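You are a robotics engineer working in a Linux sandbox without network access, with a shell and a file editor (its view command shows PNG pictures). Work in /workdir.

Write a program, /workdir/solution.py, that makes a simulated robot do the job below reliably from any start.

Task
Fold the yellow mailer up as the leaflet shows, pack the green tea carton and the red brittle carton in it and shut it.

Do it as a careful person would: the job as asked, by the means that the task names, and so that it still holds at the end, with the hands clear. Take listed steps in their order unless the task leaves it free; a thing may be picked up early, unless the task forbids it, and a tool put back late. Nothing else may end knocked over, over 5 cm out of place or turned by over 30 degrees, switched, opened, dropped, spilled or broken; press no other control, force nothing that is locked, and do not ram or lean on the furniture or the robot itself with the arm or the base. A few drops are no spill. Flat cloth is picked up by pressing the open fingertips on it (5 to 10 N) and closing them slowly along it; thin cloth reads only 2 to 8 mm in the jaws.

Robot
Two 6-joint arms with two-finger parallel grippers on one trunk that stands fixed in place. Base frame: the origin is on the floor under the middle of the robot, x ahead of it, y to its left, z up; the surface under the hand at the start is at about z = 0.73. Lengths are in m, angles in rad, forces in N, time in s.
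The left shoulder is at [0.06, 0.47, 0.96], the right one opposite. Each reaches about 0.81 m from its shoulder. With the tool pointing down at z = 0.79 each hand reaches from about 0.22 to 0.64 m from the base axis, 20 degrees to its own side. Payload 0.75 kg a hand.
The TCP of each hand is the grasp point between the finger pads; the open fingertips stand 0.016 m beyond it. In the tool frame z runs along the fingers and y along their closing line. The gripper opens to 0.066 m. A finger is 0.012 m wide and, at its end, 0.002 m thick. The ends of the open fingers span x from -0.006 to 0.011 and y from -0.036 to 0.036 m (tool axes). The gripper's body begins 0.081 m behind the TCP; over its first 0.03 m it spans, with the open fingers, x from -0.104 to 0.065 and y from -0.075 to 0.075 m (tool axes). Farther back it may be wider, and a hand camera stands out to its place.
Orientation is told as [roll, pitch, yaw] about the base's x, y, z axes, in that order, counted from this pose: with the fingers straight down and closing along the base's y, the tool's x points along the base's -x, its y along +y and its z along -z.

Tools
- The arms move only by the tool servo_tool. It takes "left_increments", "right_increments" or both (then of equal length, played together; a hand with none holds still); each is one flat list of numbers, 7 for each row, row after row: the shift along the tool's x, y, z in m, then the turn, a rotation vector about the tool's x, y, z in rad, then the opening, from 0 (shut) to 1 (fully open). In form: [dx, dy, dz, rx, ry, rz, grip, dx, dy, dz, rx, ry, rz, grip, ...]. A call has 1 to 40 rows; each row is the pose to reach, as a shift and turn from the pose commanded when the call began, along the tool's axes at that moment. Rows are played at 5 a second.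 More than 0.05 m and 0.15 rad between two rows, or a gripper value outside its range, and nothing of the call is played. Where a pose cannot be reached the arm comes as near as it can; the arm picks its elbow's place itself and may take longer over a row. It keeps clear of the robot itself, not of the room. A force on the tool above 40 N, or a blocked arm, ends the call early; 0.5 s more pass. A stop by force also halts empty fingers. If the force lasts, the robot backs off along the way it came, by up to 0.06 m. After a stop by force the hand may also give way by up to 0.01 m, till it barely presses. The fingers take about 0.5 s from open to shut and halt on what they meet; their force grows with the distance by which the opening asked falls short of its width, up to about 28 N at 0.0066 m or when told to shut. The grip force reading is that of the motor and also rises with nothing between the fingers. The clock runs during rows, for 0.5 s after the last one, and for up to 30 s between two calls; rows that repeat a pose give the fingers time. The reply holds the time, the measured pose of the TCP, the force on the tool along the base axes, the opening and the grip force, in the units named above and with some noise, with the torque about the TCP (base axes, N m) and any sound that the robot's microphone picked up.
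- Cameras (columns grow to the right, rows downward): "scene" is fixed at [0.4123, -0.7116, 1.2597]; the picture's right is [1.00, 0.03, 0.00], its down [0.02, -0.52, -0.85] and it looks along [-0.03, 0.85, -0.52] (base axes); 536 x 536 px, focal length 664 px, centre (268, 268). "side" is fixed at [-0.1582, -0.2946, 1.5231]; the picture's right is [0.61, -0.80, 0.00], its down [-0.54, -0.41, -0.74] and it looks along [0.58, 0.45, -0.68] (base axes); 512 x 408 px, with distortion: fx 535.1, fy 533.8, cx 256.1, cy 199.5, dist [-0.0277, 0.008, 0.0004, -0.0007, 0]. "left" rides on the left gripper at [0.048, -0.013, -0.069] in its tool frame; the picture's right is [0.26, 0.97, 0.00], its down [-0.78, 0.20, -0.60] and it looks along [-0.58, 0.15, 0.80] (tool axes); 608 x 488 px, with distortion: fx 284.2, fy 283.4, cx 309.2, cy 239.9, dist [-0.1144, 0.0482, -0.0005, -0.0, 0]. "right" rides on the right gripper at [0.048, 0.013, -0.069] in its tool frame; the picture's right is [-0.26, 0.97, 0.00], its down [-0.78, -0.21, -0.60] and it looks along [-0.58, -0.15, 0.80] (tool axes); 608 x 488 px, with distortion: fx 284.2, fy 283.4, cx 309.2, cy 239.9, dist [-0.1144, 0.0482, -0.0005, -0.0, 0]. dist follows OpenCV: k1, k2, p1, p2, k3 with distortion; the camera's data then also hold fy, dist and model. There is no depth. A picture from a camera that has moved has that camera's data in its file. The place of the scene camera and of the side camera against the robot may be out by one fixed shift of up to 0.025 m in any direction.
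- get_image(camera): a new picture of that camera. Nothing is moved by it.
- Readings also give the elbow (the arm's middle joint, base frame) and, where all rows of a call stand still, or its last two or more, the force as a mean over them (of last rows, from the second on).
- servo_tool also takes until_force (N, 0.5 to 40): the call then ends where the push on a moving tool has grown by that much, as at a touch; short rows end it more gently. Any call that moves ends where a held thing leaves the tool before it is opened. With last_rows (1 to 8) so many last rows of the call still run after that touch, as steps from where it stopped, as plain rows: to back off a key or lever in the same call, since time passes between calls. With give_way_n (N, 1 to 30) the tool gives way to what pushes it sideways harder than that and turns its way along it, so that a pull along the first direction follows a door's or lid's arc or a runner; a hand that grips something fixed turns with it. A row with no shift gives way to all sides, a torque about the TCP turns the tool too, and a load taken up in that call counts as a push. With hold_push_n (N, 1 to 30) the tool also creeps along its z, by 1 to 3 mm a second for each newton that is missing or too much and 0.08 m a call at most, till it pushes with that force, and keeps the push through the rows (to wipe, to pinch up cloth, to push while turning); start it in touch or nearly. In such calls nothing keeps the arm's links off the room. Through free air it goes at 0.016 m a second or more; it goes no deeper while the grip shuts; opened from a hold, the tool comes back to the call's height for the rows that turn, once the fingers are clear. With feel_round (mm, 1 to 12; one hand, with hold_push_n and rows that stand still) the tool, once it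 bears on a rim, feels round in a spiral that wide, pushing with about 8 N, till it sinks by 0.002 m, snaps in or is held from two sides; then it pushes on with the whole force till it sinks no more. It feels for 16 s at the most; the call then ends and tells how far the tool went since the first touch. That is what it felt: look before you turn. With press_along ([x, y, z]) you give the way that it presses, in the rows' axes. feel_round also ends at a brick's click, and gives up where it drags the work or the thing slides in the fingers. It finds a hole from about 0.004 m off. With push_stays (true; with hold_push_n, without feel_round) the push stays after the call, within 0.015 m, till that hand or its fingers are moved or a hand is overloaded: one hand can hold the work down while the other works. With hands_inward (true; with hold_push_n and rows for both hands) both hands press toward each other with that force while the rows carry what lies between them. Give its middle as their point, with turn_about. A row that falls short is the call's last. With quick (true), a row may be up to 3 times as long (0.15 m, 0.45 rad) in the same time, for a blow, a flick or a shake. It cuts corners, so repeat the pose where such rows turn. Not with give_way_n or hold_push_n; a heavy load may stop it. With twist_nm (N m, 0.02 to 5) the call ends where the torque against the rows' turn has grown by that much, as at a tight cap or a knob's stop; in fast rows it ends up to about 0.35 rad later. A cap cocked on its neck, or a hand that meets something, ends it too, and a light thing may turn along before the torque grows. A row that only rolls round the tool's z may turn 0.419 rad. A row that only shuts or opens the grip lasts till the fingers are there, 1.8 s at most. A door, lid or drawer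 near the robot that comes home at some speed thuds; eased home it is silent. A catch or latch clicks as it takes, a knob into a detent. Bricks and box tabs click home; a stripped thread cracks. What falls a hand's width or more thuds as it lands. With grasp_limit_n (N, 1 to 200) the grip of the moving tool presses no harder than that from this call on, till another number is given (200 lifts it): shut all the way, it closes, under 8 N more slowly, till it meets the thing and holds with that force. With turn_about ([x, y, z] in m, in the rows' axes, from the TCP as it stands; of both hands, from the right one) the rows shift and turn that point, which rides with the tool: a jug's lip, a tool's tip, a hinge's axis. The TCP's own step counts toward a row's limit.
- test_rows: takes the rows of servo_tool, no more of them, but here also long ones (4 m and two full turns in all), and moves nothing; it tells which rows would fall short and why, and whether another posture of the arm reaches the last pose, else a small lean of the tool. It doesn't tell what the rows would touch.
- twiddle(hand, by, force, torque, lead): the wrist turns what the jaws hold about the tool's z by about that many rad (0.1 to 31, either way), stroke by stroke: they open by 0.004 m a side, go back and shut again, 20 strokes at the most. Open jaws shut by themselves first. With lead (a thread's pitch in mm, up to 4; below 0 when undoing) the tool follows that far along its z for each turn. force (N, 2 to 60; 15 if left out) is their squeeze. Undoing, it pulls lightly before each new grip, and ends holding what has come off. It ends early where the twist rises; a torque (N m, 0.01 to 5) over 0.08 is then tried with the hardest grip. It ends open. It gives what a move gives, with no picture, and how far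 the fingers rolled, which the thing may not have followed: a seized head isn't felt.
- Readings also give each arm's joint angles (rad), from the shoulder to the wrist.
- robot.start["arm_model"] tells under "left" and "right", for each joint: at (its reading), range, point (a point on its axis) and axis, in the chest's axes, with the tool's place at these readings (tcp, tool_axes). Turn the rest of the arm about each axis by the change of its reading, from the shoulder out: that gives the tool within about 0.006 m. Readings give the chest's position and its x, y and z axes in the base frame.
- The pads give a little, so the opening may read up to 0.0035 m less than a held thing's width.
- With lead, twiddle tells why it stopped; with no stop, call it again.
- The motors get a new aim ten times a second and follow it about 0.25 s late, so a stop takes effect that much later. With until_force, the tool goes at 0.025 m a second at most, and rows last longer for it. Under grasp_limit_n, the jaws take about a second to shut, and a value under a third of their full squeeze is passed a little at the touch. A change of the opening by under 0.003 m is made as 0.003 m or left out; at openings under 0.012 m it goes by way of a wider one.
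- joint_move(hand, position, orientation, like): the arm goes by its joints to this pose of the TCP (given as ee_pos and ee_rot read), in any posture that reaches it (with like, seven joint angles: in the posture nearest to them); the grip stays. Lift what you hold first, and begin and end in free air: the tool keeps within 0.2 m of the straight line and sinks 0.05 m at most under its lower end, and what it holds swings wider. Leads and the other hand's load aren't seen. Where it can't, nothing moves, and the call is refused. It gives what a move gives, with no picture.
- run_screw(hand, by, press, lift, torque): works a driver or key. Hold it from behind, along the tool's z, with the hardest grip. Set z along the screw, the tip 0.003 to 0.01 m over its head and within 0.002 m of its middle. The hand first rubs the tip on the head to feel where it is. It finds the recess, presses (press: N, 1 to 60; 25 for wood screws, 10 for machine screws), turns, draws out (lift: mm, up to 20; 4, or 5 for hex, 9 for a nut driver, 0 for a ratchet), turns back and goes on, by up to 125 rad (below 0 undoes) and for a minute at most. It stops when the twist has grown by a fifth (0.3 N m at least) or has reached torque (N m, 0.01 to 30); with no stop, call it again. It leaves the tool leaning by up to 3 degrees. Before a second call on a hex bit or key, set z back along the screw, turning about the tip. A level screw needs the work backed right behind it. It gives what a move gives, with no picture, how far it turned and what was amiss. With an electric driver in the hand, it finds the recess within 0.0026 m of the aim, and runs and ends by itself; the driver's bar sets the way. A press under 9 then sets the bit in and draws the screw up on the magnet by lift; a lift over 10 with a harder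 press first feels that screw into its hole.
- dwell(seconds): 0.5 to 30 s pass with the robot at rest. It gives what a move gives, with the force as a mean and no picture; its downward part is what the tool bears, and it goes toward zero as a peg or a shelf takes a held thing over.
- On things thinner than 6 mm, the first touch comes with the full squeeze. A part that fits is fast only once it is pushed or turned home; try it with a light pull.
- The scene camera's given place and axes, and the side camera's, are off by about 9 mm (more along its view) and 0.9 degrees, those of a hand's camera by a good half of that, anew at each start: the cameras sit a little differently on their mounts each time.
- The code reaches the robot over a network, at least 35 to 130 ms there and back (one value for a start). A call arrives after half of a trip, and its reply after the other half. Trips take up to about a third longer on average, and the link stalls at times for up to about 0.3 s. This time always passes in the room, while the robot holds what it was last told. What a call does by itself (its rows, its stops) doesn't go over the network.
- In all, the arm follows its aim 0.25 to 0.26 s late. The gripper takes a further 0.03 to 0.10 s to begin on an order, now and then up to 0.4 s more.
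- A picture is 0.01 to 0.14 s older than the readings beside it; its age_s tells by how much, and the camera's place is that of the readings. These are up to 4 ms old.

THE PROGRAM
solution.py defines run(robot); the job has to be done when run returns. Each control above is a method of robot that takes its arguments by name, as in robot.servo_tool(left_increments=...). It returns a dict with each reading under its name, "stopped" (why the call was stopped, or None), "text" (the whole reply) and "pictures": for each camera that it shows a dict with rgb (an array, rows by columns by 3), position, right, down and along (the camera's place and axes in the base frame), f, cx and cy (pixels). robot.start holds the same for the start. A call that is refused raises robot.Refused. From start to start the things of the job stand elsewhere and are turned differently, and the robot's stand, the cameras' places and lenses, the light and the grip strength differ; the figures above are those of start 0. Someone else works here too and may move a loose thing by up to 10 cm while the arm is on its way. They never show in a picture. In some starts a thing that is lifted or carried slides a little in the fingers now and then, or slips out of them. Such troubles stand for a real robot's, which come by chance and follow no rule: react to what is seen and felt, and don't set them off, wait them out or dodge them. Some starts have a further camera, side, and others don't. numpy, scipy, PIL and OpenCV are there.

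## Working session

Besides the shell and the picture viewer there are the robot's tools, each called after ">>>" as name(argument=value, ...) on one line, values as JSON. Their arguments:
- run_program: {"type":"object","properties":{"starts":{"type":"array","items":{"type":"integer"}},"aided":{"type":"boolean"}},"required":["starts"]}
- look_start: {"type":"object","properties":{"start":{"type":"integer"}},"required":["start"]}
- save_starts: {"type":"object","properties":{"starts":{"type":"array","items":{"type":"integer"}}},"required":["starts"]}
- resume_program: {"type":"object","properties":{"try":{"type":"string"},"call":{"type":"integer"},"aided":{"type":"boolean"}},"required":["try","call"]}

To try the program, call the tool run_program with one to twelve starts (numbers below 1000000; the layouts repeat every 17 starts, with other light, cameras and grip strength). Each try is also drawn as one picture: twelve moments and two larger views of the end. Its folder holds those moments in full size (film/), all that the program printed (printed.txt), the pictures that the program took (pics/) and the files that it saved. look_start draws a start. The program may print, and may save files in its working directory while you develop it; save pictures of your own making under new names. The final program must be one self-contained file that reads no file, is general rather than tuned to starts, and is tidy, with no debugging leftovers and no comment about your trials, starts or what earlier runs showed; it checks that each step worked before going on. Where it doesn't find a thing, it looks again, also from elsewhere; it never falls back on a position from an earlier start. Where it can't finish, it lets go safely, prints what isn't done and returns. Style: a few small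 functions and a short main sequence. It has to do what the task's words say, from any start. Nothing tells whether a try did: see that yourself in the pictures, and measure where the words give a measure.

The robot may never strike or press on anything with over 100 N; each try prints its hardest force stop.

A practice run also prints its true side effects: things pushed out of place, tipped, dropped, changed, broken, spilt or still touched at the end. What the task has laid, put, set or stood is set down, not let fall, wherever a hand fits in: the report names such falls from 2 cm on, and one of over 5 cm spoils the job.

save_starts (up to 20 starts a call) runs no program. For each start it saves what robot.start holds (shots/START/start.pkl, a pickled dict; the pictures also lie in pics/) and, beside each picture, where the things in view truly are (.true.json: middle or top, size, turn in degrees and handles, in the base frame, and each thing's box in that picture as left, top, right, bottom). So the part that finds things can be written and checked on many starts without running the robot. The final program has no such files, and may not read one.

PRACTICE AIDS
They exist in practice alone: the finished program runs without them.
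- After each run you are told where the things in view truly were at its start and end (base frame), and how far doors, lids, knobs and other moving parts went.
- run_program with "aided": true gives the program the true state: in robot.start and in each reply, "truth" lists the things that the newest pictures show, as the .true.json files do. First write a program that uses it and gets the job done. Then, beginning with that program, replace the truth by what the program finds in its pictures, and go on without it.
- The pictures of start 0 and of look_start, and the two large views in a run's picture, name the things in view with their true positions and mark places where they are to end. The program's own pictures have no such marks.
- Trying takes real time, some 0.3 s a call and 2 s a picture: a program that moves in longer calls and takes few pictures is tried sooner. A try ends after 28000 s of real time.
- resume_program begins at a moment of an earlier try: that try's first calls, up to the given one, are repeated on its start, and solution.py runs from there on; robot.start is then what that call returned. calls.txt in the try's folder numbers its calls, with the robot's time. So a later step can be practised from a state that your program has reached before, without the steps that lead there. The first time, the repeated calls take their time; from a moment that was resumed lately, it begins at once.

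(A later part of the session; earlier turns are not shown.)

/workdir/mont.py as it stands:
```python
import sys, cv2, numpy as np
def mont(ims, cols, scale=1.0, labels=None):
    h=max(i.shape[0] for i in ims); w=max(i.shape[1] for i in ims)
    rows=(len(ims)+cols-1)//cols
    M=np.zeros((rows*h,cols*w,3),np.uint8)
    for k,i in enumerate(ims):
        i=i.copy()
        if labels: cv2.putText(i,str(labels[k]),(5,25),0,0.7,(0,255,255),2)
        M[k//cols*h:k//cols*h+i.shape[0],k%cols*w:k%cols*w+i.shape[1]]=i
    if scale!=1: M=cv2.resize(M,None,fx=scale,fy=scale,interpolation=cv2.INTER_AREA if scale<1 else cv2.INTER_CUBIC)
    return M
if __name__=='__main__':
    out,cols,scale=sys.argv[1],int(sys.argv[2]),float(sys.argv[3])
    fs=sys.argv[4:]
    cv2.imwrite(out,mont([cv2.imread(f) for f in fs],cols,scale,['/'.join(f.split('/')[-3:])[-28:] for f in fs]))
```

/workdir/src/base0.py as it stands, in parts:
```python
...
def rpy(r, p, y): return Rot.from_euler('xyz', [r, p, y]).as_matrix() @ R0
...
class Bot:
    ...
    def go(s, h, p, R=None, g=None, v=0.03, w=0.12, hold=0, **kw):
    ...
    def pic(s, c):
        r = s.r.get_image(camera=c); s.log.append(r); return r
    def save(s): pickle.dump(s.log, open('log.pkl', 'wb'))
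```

View /workdir/v/a.png

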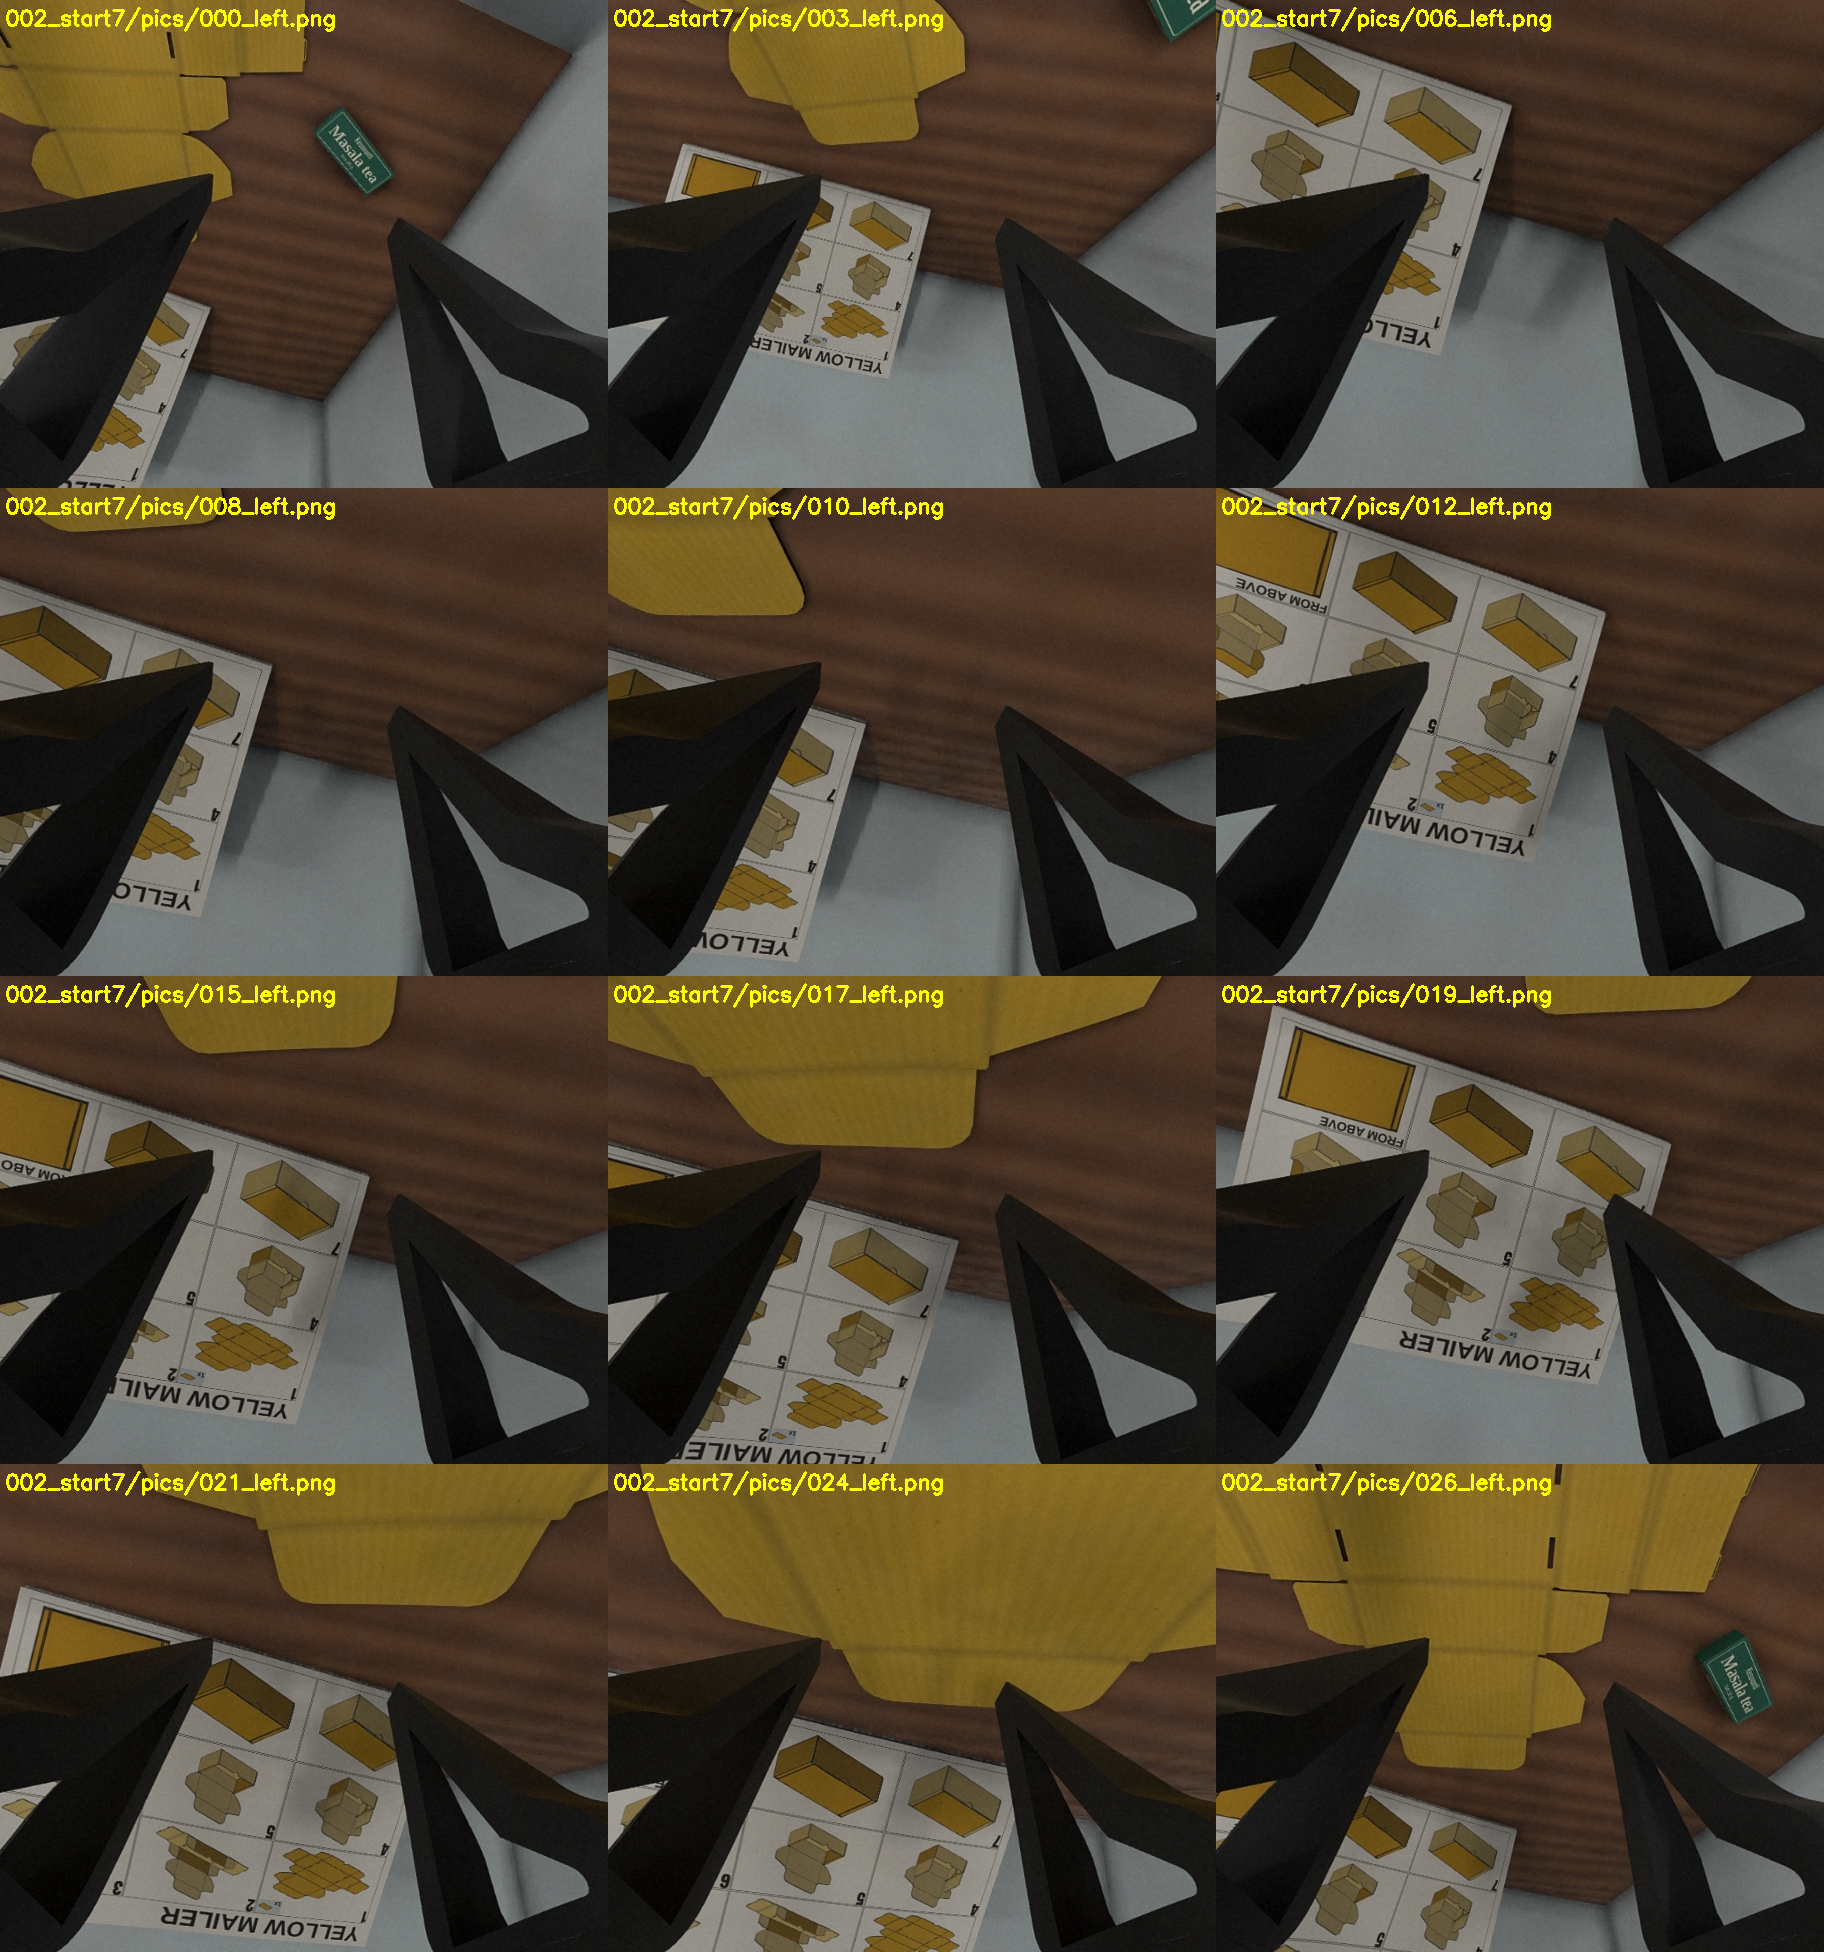

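View /workdir/runs/002_start7/film.png

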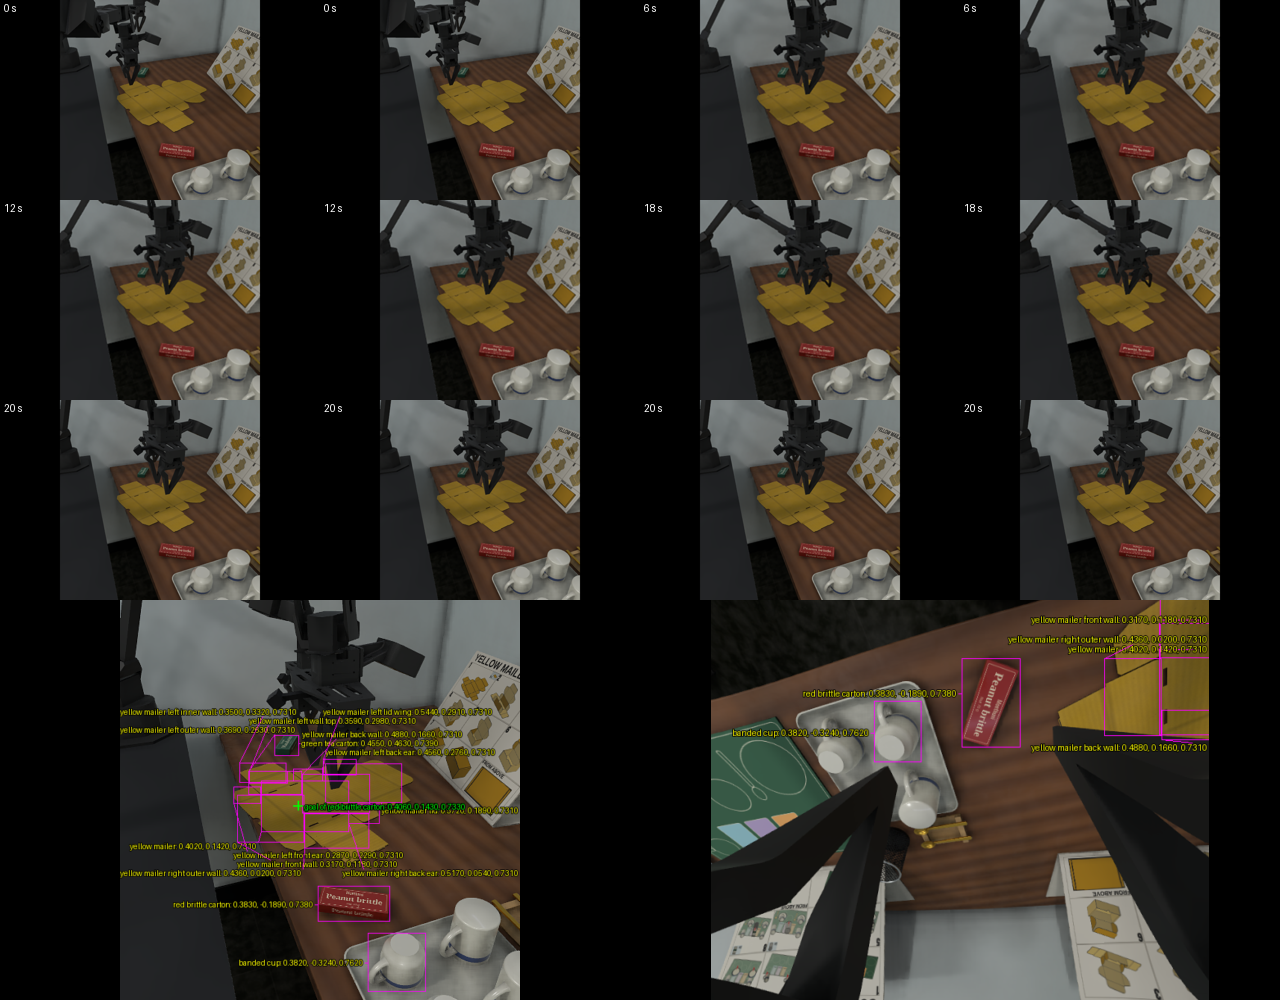

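```bash
cd /workdir; cat > geo.py <<'E'
import numpy as np, cv2, pickle, json, glob
np.set_printoptions(precision=4, suppress=True, linewidth=200)
def K(c): return np.array([[c['f'],0,c['cx']],[0,c.get('fy',c['f']),c['cy']],[0,0,1.]])
def Rc(c): return np.array([c['right'],c['down'],c['along']])
def ray(c,uv):
    u=cv2.undistortPoints(np.array(uv,float).reshape(-1,1,2),K(c),np.array(c.get('dist',np.zeros(5)),float)).reshape(-1,2)
    return np.c_[u,np.ones(len(u))]@Rc(c)
def onz(c,uv,z):
    d=ray(c,uv); p=np.array(c['position']); return p+d*((z-p[2])/d[:,2])[:,None]
def proj(c,P):
    X=(np.array(P,float).reshape(-1,3)-c['position'])@Rc(c).T
    return cv2.projectPoints(X,np.zeros(3),np.zeros(3),K(c),np.array(c.get('dist',np.zeros(5)),float))[0].reshape(-1,2)
def start(i): return pickle.load(open(f'/workdir/shots/{i}/start.pkl','rb'))
def truth(i):
    th={}
    for f in glob.glob(f'/workdir/shots/{i}/pics/*.true.json'):
        for t in json.load(open(f))['things']: th[t['name']]=t
    return th
E
python3 - <<'E'
from geo import *
s=start(14)
print(onz(s['pictures']['scene'],[[415,482]],.73))
s=start(2); print(onz(s['pictures']['scene'],[[1430-1072,238],[1541-1072,370]],.73))
# blank geometry in the mailer's frame
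acc={}
for i in range(17):
    th=truth(i); m=th['yellow mailer']; a=np.radians(m['yaw']+90)
    Rm=np.array([[np.cos(a),-np.sin(a)],[np.sin(a),np.cos(a)]])
    for n,t in th.items():
        if 'moves' in t:
            f=lambda p:(np.array(p[:2])-m['centre'][:2])@Rm*1000
            acc.setdefault(n,[]).append(np.r_[f(t['centre']),f(t['pivot']),f(t['handles'][0]) if 'handles' in t else [0,0], np.array(t['axis'][:2])@Rm])
for n in sorted(acc): print(f'{n:40s}',len(acc[n]),np.round(np.mean(acc[n],0),1))
E
```

```text
[[ 0.6036 -0.065   0.73  ]]
[[ 0.6141  0.3591  0.73  ]
 [ 0.6503 -0.0631  0.73  ]]
yellow mailer back wall                  11 [89.3  0.  56.8  0.1  0.   0.   0.  -1. ]
yellow mailer front wall                 11 [-88.5   0.2 -56.3   0.2   0.    0.   -0.    1. ]
yellow mailer left back ear              15 [ 87.9 114.8  90.   89.7  84.1 134.3   1.   -0. ]
yellow mailer left front ear             11 [-87.5 115.  -89.6  89.9 -83.6 134.3   1.    0. ]
yellow mailer left inner wall            16 [  0.2 197.1   0.2 165.1   0.2 221.3   1.    0. ]
yellow mailer left lid wing              12 [176.7 105.8 175.1  81.8 188.1 129.7   1.   -0. ]
yellow mailer left outer wall            13 [  0.2 126.    0.2  93.3   0.    0.    1.    0. ]
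yellow mailer left wall top              16 [  0.2 161.9   0.1 158.4   0.    0.    1.    0. ]
yellow mailer lid                        3 [176.7  -0.1 121.5  -0.1   0.    0.    0.   -1. ]
yellow mailer right back ear             14 [  87.7 -115.2   89.9  -90.1   83.7 -134.2   -1.    -0. ]
yellow mailer right front ear            15 [ -87.7 -114.9  -89.5  -89.8  -83.6 -134.3   -1.     0. ]
yellow mailer right inner wall           14 [   0.1 -197.1    0.1 -165.     0.1 -221.4   -1.    -0. ]
yellow mailer right lid wing             7 [ 176.9 -106.2  174.9  -82.   187.7 -130.2   -1.     0. ]
yellow mailer right outer wall           14 [   0.1 -126.1    0.3  -93.2    0.     0.    -1.    -0. ]
yellow mailer right wall top             14 [   0.1 -161.8    0.1 -158.3    0.     0.    -1.    -0. ]
yellow mailer tuck flap                  2 [260.5  -0.5 231.4  -0.2 282.1  -0.7  -0.   -1. ]
```

```bash
cd /workdir; cat > src/e2.py <<'E'
def run(robot):
    b = Bot(robot)
    b.go('right', [0.33, -0.25, 1.0], rpy(0,0,0))
    up = np.array([np.sin(0.6), 0, np.cos(0.6)])
    R = rpy(0,-0.8,-0.3)
    for row, s in enumerate((0.24, 0.15, 0.06)):
        for y in (0.285, 0.145, 0.005):
            c = np.array([0.604, y, 0.73]) + up*s
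            R = rpy(0,-0.8,-0.15+(y-0.285)*1.0)
            p = c - R[:,2]*0.085 - R[:,0]*0.025
            b.go('left', p, R)
            b.pic('left')
        b.go('left', p+[-0.05,0.1,0.0], R)
    b.go('left', [0.35, 0.2, 1.0], rpy(0,0.3,0))
    b.pic('left')
    for p in ([0.30,0.2,0.9],[0.40,0.2,0.9],[0.50,0.2,0.9],[0.3,0.33,0.85],[0.3,0.05,0.85]):
        b.go('left', p, rpy(0,0.3,0)); b.pic('left')
    b.save()
E
cat src/base0.py src/e2.py > solution.py
```

```text
(no output)
```

>>> run_program(starts=[14], aided=true)

```text
start 14: the program ran to its end; ended at 36 s after 34 calls; force stops 0; side effects: none; picture: runs/003_start14/film.png
truly, at the start (base frame, m): yellow mailer middle [0.247, 0.186, 0.731], turned -84.0 degrees; green tea carton middle [0.479, 0.446, 0.739], turned 92.0 degrees; yellow mailer inside top [0.251, 0.187, 0.733], turned -84.0 degrees; red brittle carton middle [0.436, -0.113, 0.738], turned 25.0 degrees; yellow mailer right outer wall middle [0.26, 0.061, 0.731], turned to -0.0 degrees (shut 90.0, open 0.0); yellow mailer right wall top middle [0.263, 0.025, 0.731], turned to 0.0 degrees (shut 90.0, open 0.0); yellow mailer right inner wall middle [0.267, -0.01, 0.731], turned to 0.0 degrees (shut 90.0, open 0.0); yellow mailer right back ear middle [0.346, 0.08, 0.731], turned to 0.0 degrees (shut 90.0, open 0.0); yellow mailer right front ear middle [0.171, 0.063, 0.731], turned to -0.0 degrees (shut 90.0, open 0.0); yellow mailer back wall middle [0.336, 0.195, 0.731], turned to -0.0 degrees (shut 90.0, open 0.0); yellow mailer right lid wing middle [0.434, 0.098, 0.731], turned to 0.0 degrees (shut 90.0, open 0.0); yellow mailer front wall middle [0.159, 0.178, 0.731], turned to 0.0 degrees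 (shut 90.0, open 0.0); yellow mailer left inner wall middle [0.228, 0.382, 0.731], turned to 0.0 degrees (shut 90.0, open 0.0); yellow mailer left back ear middle [0.323, 0.309, 0.731], turned to 0.0 degrees (shut 90.0, open 0.0); yellow mailer left wall top middle [0.232, 0.347, 0.731], turned to 0.0 degrees (shut 90.0, open 0.0); yellow mailer left lid wing middle [0.413, 0.309, 0.731], turned to -0.0 degrees (shut 90.0, open 0.0)
truly, at the end (base frame, m): yellow mailer middle [0.247, 0.186, 0.731], turned -84.0 degrees; green tea carton middle [0.479, 0.446, 0.739], turned 92.0 degrees; yellow mailer inside top [0.251, 0.187, 0.733], turned -84.0 degrees; red brittle carton middle [0.436, -0.113, 0.738], turned 25.0 degrees; yellow mailer right back ear middle [0.346, 0.08, 0.731], turned to 0.0 degrees (shut 90.0, open 0.0); yellow mailer right outer wall middle [0.26, 0.061, 0.731], turned to -0.0 degrees (shut 90.0, open 0.0); yellow mailer back wall middle [0.336, 0.195, 0.731], turned to -0.0 degrees (shut 90.0, open 0.0); yellow mailer right wall top middle [0.263, 0.025, 0.731], turned to 0.0 degrees (shut 90.0, open 0.0); yellow mailer right inner wall middle [0.267, -0.01, 0.731], turned to 0.0 degrees (shut 90.0, open 0.0); yellow mailer right lid wing middle [0.434, 0.098, 0.731], turned to 0.0 degrees (shut 90.0, open 0.0); yellow mailer right front ear middle [0.171, 0.063, 0.731], turned to -0.0 degrees (shut 90.0, open 0.0); yellow mailer front wall middle [0.159, 0.178, 0.731], turned to 0.0 degrees (shut 90.0, open 0.0); yellow mailer lid middle [0.423, 0.203, 0.731], turned to -0.0 degrees (shut 90.0, open 0.0); yellow mailer left back ear middle [0.323, 0.309, 0.731], turned to 0.0 degrees (shut 90.0, open 0.0); banded mug middle [0.339, -0.274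, 0.77], turned -174.0 degrees; yellow mailer left outer wall middle [0.235, 0.312, 0.731], turned to -0.0 degrees (shut 90.0, open 0.0)
truly, parts that move: yellow mailer right outer wall turns from 90 (shut) to 0 (open) degrees: -0 at the start, -0 to -0 on the way, -0 at the end; yellow mailer right wall top turns from 90 (shut) to 0 (open) degrees: 0 at the start, 0 to 0 on the way, 0 at the end; yellow mailer right inner wall turns from 90 (shut) to 0 (open) degrees: 0 at the start, 0 to 0 on the way, 0 at the end; yellow mailer right back ear turns from 90 (shut) to 0 (open) degrees: 0 at the start, 0 to 0 on the way, 0 at the end; yellow mailer right front ear turns from 90 (shut) to 0 (open) degrees: -0 at the start, -0 to -0 on the way, -0 at the end; yellow mailer back wall turns from 90 (shut) to 0 (open) degrees: -0 at the start, -0 to -0 on the way, -0 at the end; yellow mailer right lid wing turns from 90 (shut) to 0 (open) degrees: 0 at the start, 0 to 0 on the way, 0 at the end; yellow mailer front wall turns from 90 (shut) to 0 (open) degrees: 0 at the start, 0 to 0 on the way, 0 at the end
45] rot [0.835  0.6002 7.733 ] F [-5.8, 3.5, -0.9] None q [0.513, 1.042, 0.0, 0.255, -0.182, 1.08, 0.236]
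left go [0.6499 0.1232 1.0052] err [-14.4218 111.9421 -13.2345] rot [0.8989 1.3119 7.2974] F [11.0, -6.2, -0.2] None q [0.414, 0.475, 0.0, 1.312, -0.148, 0.592, 0.199]
left go [0.6456 0.2915 0.931 ] err [-35.7279 109.6908  -9.1543] rot [0.3883 1.1152 6.7591] F [8.7, -2.0, -1.8] None q [0.157, 0.351, 0.0, 1.772, -0.365, 0.26, 0.438]
left go [0.647  0.1575 0.931 ] err [-19.5576 119.2446  -4.2543] rot [0.8113 0.6327 7.242 ] F [-7.9, 3.7, 0.7] None q [0.382, 0.478, 0.0, 1.543, -0.449, 0.384, 0.567]
left go [0.6491 0.0232 0.931 ] err [ -4.004  119.0421  -5.2543] rot [0.639  0.4298 7.6116] F [-9.9, 6.6, 0.1] None q [0.569, 0.726, 0.0, 1.108, -0.368, 0.569, 0.503]
left go [0.5991 0.1232 0.931 ] err [-15.404  105.3421 -10.6543] rot [0.7166 1.0759 7.5036] F [7.1, -5.1, -1.9] None q [0.476, 0.421, 0.0, 1.663, -0.422, 0.316, 0.525]
left go [0.5948 0.2915 0.8567] err [-34.0101 103.3908   0.1259] rot [-0.2038 -0.0399  7.0709] F [3.2, -0.1, -0.2] None q [0.195, 0.368, 0.0, 2.039, -2.025, 0.134, 2.149]
left go [0.5961 0.1575 0.8567] err [-20.0397 110.6446  -1.9741] rot [0.6921 0.4848 7.2758] F [-6.4, 3.5, 1.3] None q [0.447, 0.492, 0.0, 1.813, -1.251, 0.216, 1.438]
left go [0.5983 0.0232 0.8567] err [ -3.2862 113.3421  -3.3741] rot [0.639  0.4298 7.6116] F [-7.6, 6.8, 1.9] None q [0.634, 0.702, 0.0, 1.419, -0.756, 0.353, 0.96]
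left go [0.5483 0.1232 0.8567] err [-14.8862 100.5421  -9.3741] rot [1.0167 0.7077 6.823 ] F [6.1, -4.7, -3.9] None q [0.545, 0.457, 0.0, 1.908, -1.511, 0.173, 1.669]
left go [0.35 0.2  1.  ] err [-23.6  76.2  -7.3] rot [1.217  0.7054 6.5361] F [1.2, 0.0, -5.3] None q [0.529, 0.094, 0.0, 1.714, 0.168, 1.597, 0.627]
left go [0.3 0.2 0.9] err [-16.6  72.    3.9] rot [ 0.2551 -0.5584  7.1526] F [1.0, -0.4, 2.9] None q [0.599, 0.086, 0.0, 2.044, 0.199, 1.243, 0.637]
left go [0.4 0.2 0.9] err [-23.8  81.7  -0.2] rot [0.6482 0.1574 7.3018] F [-7.2, 3.1, -0.7] None q [0.454, 0.318, 0.0, 1.724, 0.159, 1.365, 0.529]
left go [0.5 0.2 0.9] err [-25.4  92.9  -1.4] rot [0.5315 0.2641 7.2207] F [-8.9, 2.3, -0.1] None q [0.347, 0.592, 0.0, 1.271, 0.129, 1.555, 0.454]
left go [0.3  0.33 0.85] err [-36.7  68.8  -0.5] rot [0.3826 0.0241 7.1007] F [4.7, -2.3, -2.6] None q [0.243, 0.017, 0.0, 2.37, 0.117, 1.04, 0.293]
left go [0.3  0.05 0.85] err [-2.5 77.5 -2.9] rot [ 0.9045 -0.4025  6.9517] F [-5.4, 5.2, 1.0] None q [0.853, 0.49, 0.0, 1.634, 0.25, 1.206, 0.866]
```

```bash
cd /workdir; python3 - <<'E'
import glob,cv2
from mont import mont
fs=sorted(glob.glob('runs/003_start14/pics/*_left.png'))[1:]
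ims=[cv2.convertScaleAbs(cv2.imread(f)[::-1,::-1],alpha=1.6) for f in fs]
cv2.imwrite('v/a.png',mont(ims[:9],3,1))
cv2.imwrite('v/b.png',mont(ims[9:],3,1))
E
```

```text
(no output)
```

View /workdir/v/a.png

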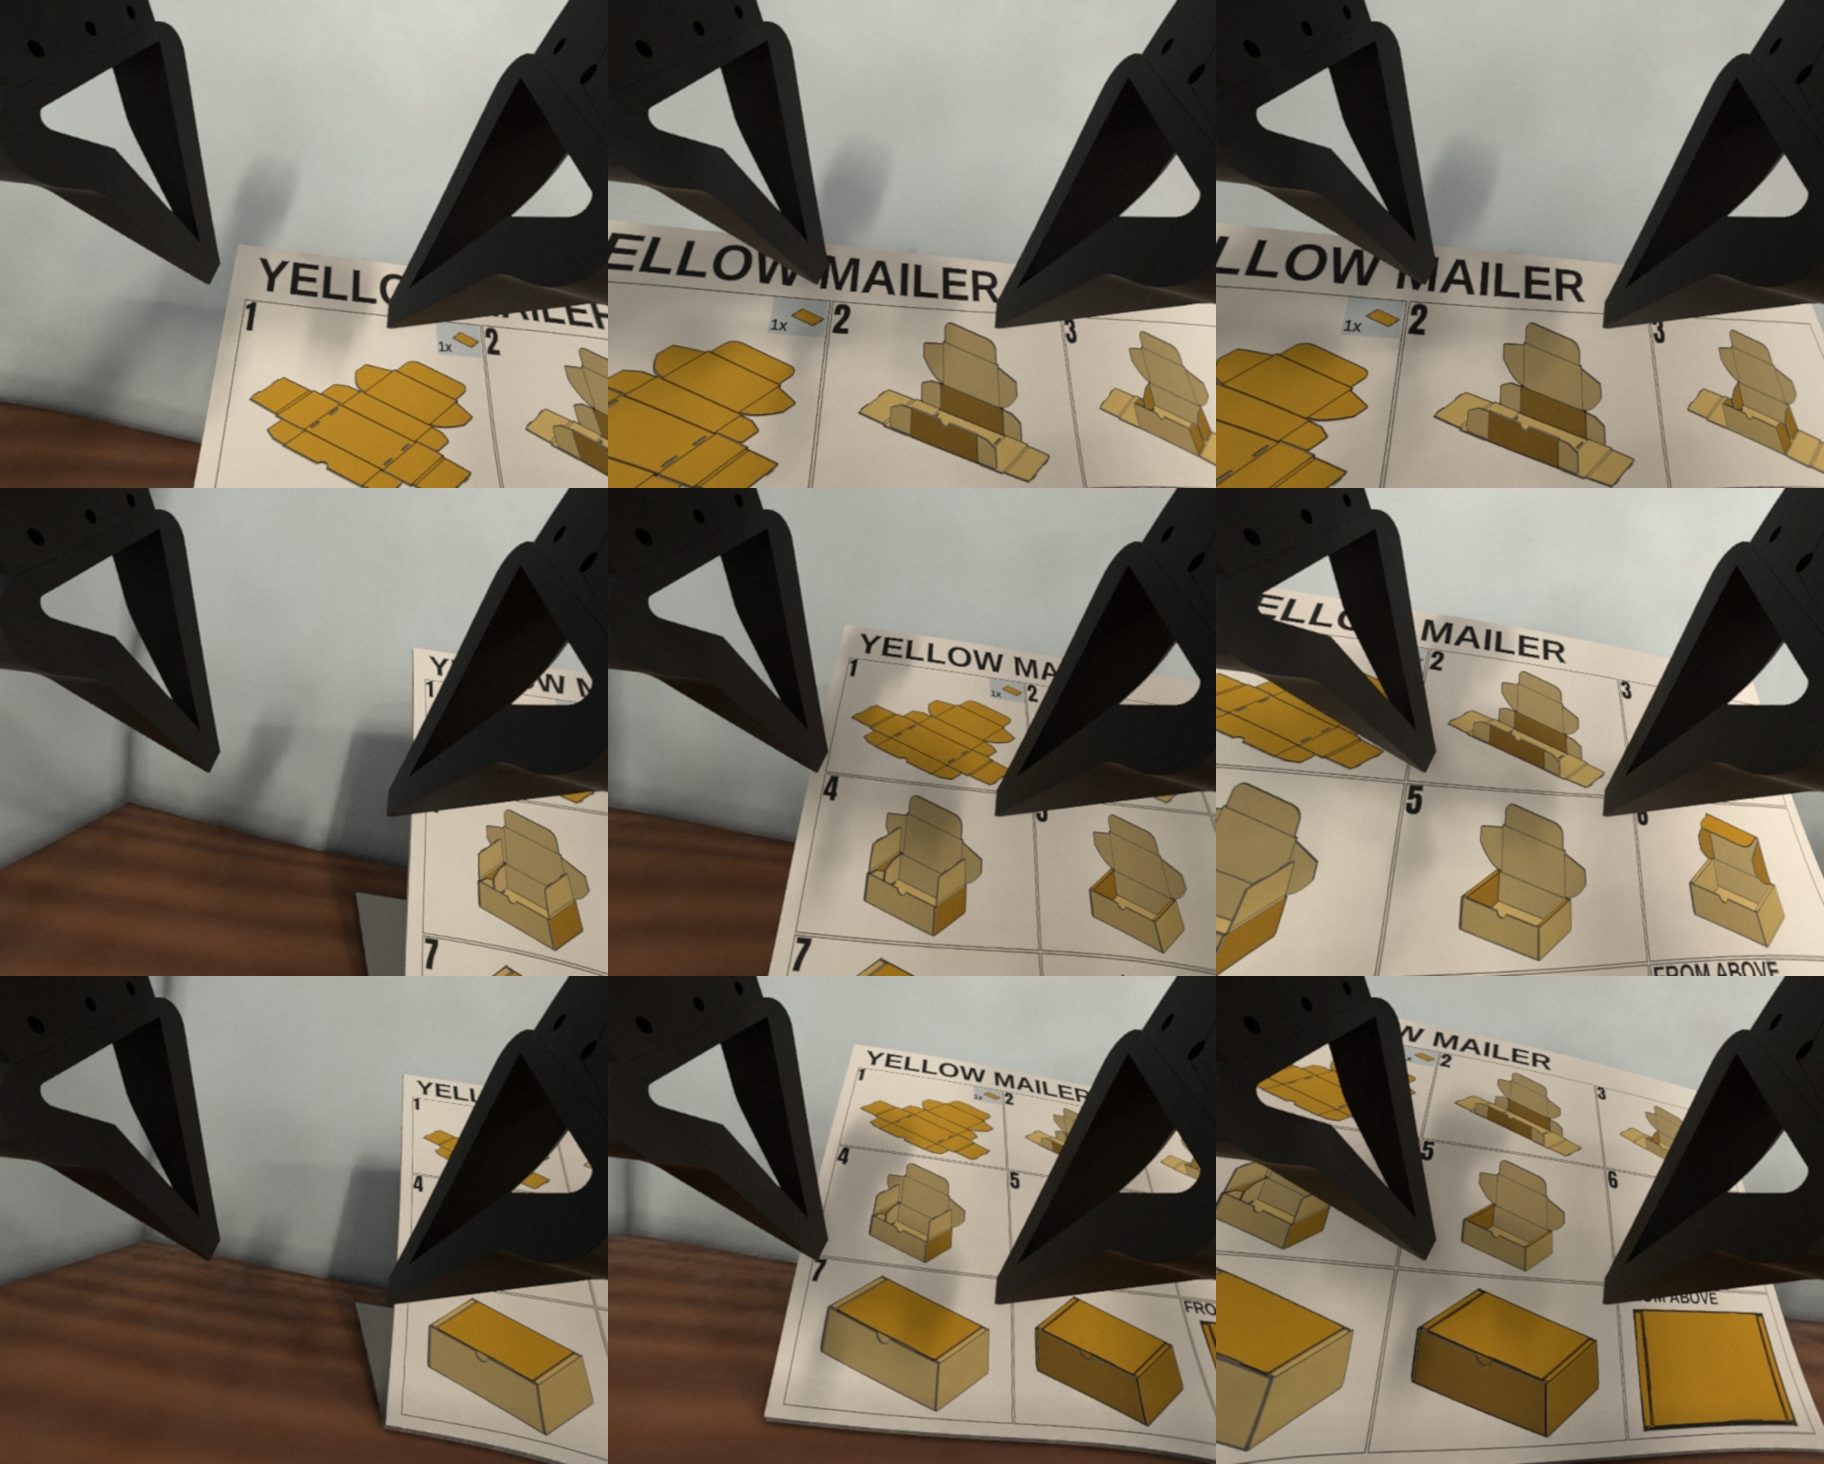

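View /workdir/v/b.png

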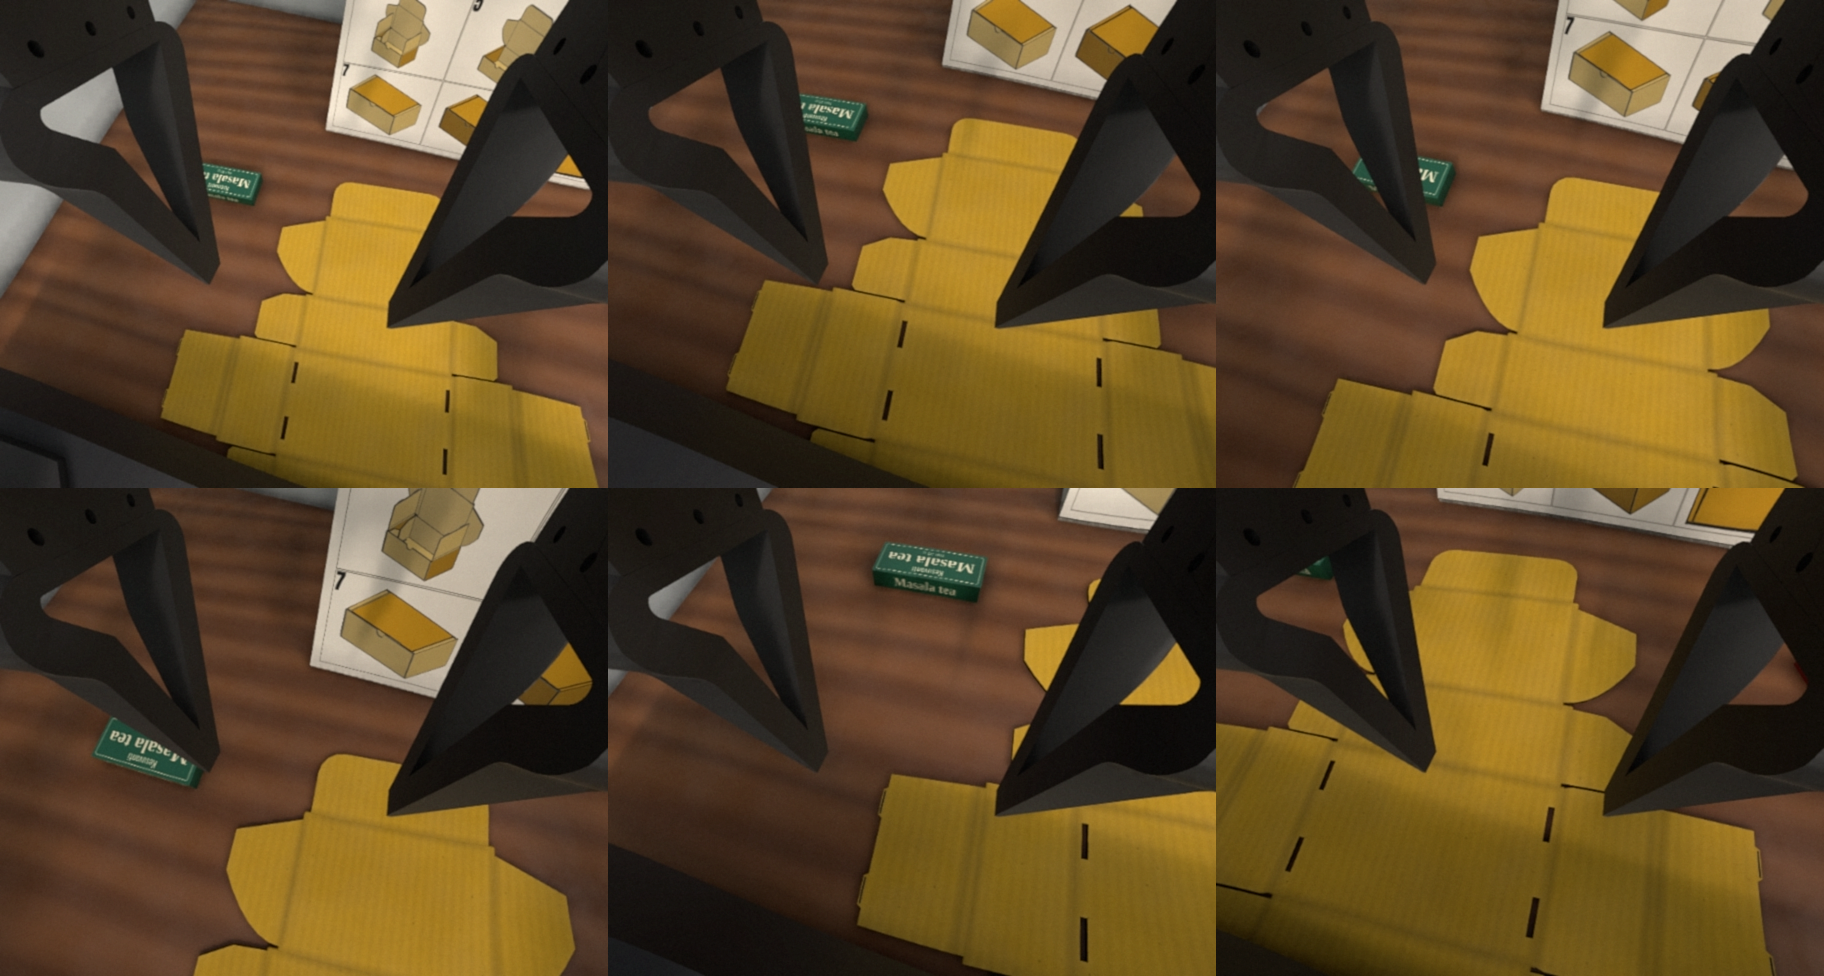

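```bash
cd /workdir
cat > src/kin.py <<'E'
import numpy as np, cv2, pickle, time
from scipy.spatial.transform import Rotation as Rot
np.set_printoptions(precision=4, suppress=True, linewidth=200)
R0 = np.diag([-1., 1., -1.])
def rpy(r, p, y): return Rot.from_euler('xyz', [r, p, y]).as_matrix() @ R0
def to_rpy(R): return Rot.from_matrix(R @ R0).as_euler('xyz')
def exp(v): return cv2.Rodrigues(np.asarray(v, float))[0]
def log(R): return Rot.from_matrix(R).as_rotvec()
def pose(p, R):
    T = np.eye(4); T[:3, :3] = R; T[:3, 3] = p; return T
def inv(T): return pose(-T[:3, :3].T @ T[:3, 3], T[:3, :3].T)
def diff(A, B): return np.r_[A[:3, 3]-B[:3, 3], log(A[:3, :3] @ B[:3, :3].T)]
J6 = [0, 1, 3, 4, 5, 6]
class Kin:
    def __init__(s, start, h):
        m = start['arm_model'][h]; c = np.array(start['chest position'])
        s.at = np.array(m['at'])[J6]; s.range = np.array(m['range'])[J6]
        s.pt = np.array(m['point'])[J6] + [0, 0, 0.96]; s.ax = np.array(m['axis'])[J6]
        s.ax /= np.linalg.norm(s.ax, axis=1)[:, None]
        s.T0 = pose(np.array(m['tcp']) + [0, 0, 0.96], Rot.from_matrix(np.array(m['tool_axes']).T).as_matrix())
    def chain(s, q):
        T = np.eye(4); P = []; A = []
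        for k in range(6):
            P.append(T[:3, :3] @ s.pt[k] + T[:3, 3]); A.append(T[:3, :3] @ s.ax[k])
            R = exp(s.ax[k]*(q[k]-s.at[k])); T = T @ pose(s.pt[k]-R @ s.pt[k], R)
        return T @ s.T0, np.array(P), np.array(A)
    def fk(s, q): return s.chain(q)[0]
    def jac(s, q):
        T, P, A = s.chain(q); return np.r_[np.cross(A, T[:3, 3]-P).T, A.T]
    def ik(s, T, q):
        q = np.array(q, float)
        for _ in range(60):
            e = diff(T, s.fk(q))
            if np.abs(e).max() < 1e-6: break
            J = s.jac(q); d = np.linalg.solve(J.T @ J + 1e-5*np.eye(6), J.T @ e)
            q = np.clip(q + d*min(1, 0.3/np.abs(d).max()), s.range[:, 0], s.range[:, 1])
        return q, np.abs(diff(T, s.fk(q))).max()
E
cat > src/base1.py <<'E'
HANDS = ('left', 'right')
class Bot:
    def __init__(s, robot):
        s.r = robot; s.last = robot.start
        s.kin = {h: Kin(robot.start, h) for h in HANDS}
        s.cmd = {h: s.read(h) for h in HANDS}
        s.grip = {h: min(1., robot.start[h+'_width']/0.066) for h in HANDS}
        s.log = [('start', robot.start)]
    def read(s, h): return pose(s.last[h+'_ee_pos'], rpy(*s.last[h+'_ee_rot']))
    def q(s, h): return np.array(s.last[h+'_joint angles'])[J6]
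    def ok(s, h, T):
        q, e = s.kin[h].ik(T, s.q(h)); return e < 1e-4 and q[2] > 0.45 and q[4] > 0.3
    def go(s, h, T, g=None, v=0.03, w=0.12, hold=0, **kw):
        T0 = s.cmd[h]; g = s.grip[h] if g is None else g
        D = inv(T0) @ T; d = D[:3, 3]; rv = log(D[:3, :3])
        n = int(max(1, np.ceil(np.linalg.norm(d)/v), np.ceil(np.linalg.norm(rv)/w)))
        if n + hold > 40:
            s.go(h, T0 @ pose(d/2, exp(rv/2)), g, v, w, **kw)
            return s.go(h, T, g, v, w, hold, **kw)
        rows = []
        for k in list(range(1, n+1)) + [n]*hold: rows += list(d*k/n) + list(rv*k/n) + [g]
        s.last = s.r.servo_tool(**{h+'_increments': [float(x) for x in rows]}, **kw)
        s.cmd[h] = T; s.grip[h] = g
        s.log.append(('go', h, T, s.last))
        return s.last
    def pic(s, c):
        r = s.r.get_image(camera=c); s.log.append(('pic', c, r, s.last)); return r
    def save(s): pickle.dump(s.log, open('log.pkl', 'wb'))
E
cat > src/e3.py <<'E'
def run(robot):
    b = Bot(robot); t0 = time.time()
    rng = np.random.default_rng(1)
    m = [t for t in robot.start['truth'] if t['name'] == 'yellow mailer'][0]
    c = np.array(m['centre'])
    b.go('right', pose([0.3, -0.3, 1.0], rpy(0,0,0)))
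    for h in HANDS:
        n = 0
        while n < 24:
            sg = 1 if h == 'left' else -1
            R = rpy(-sg*rng.uniform(-0.1, 0.9), rng.uniform(-0.5, 0.5), rng.uniform(-1.4, 1.4))
            tgt = c + [rng.uniform(-0.02, 0.15), rng.uniform(-0.08, 0.08), 0]
            T = pose(tgt - R[:, 2]*rng.uniform(0.06, 0.22), R)
            if T[2, 3] < 0.79 or not b.ok(h, T): continue
            if (T @ [0, 0, -0.2, 1])[0] < 0.27 or (T @ [-0.1, 0, -0.15, 1])[2] < 0.84: continue
            mid = b.cmd[h] @ pose((inv(b.cmd[h]) @ T)[:3, 3]/2, exp(log((inv(b.cmd[h]) @ T)[:3, :3])/2))
            if not b.ok(h, mid): continue
            b.go(h, T, g=1.0 if n % 3 else (0.0 if n % 2 else 0.5), hold=2); b.pic(h); n += 1
            if n % 6 == 0: b.pic('scene')
        b.go(h, pose([0.33, 0.45*sg, 1.0], rpy(0,0,0)))
    b.pic('scene'); b.pic('side')
    b.save(); print(time.time()-t0)
E
cat src/kin.py src/base1.py src/e3.py > solution.py
```

```text
(no output)
```

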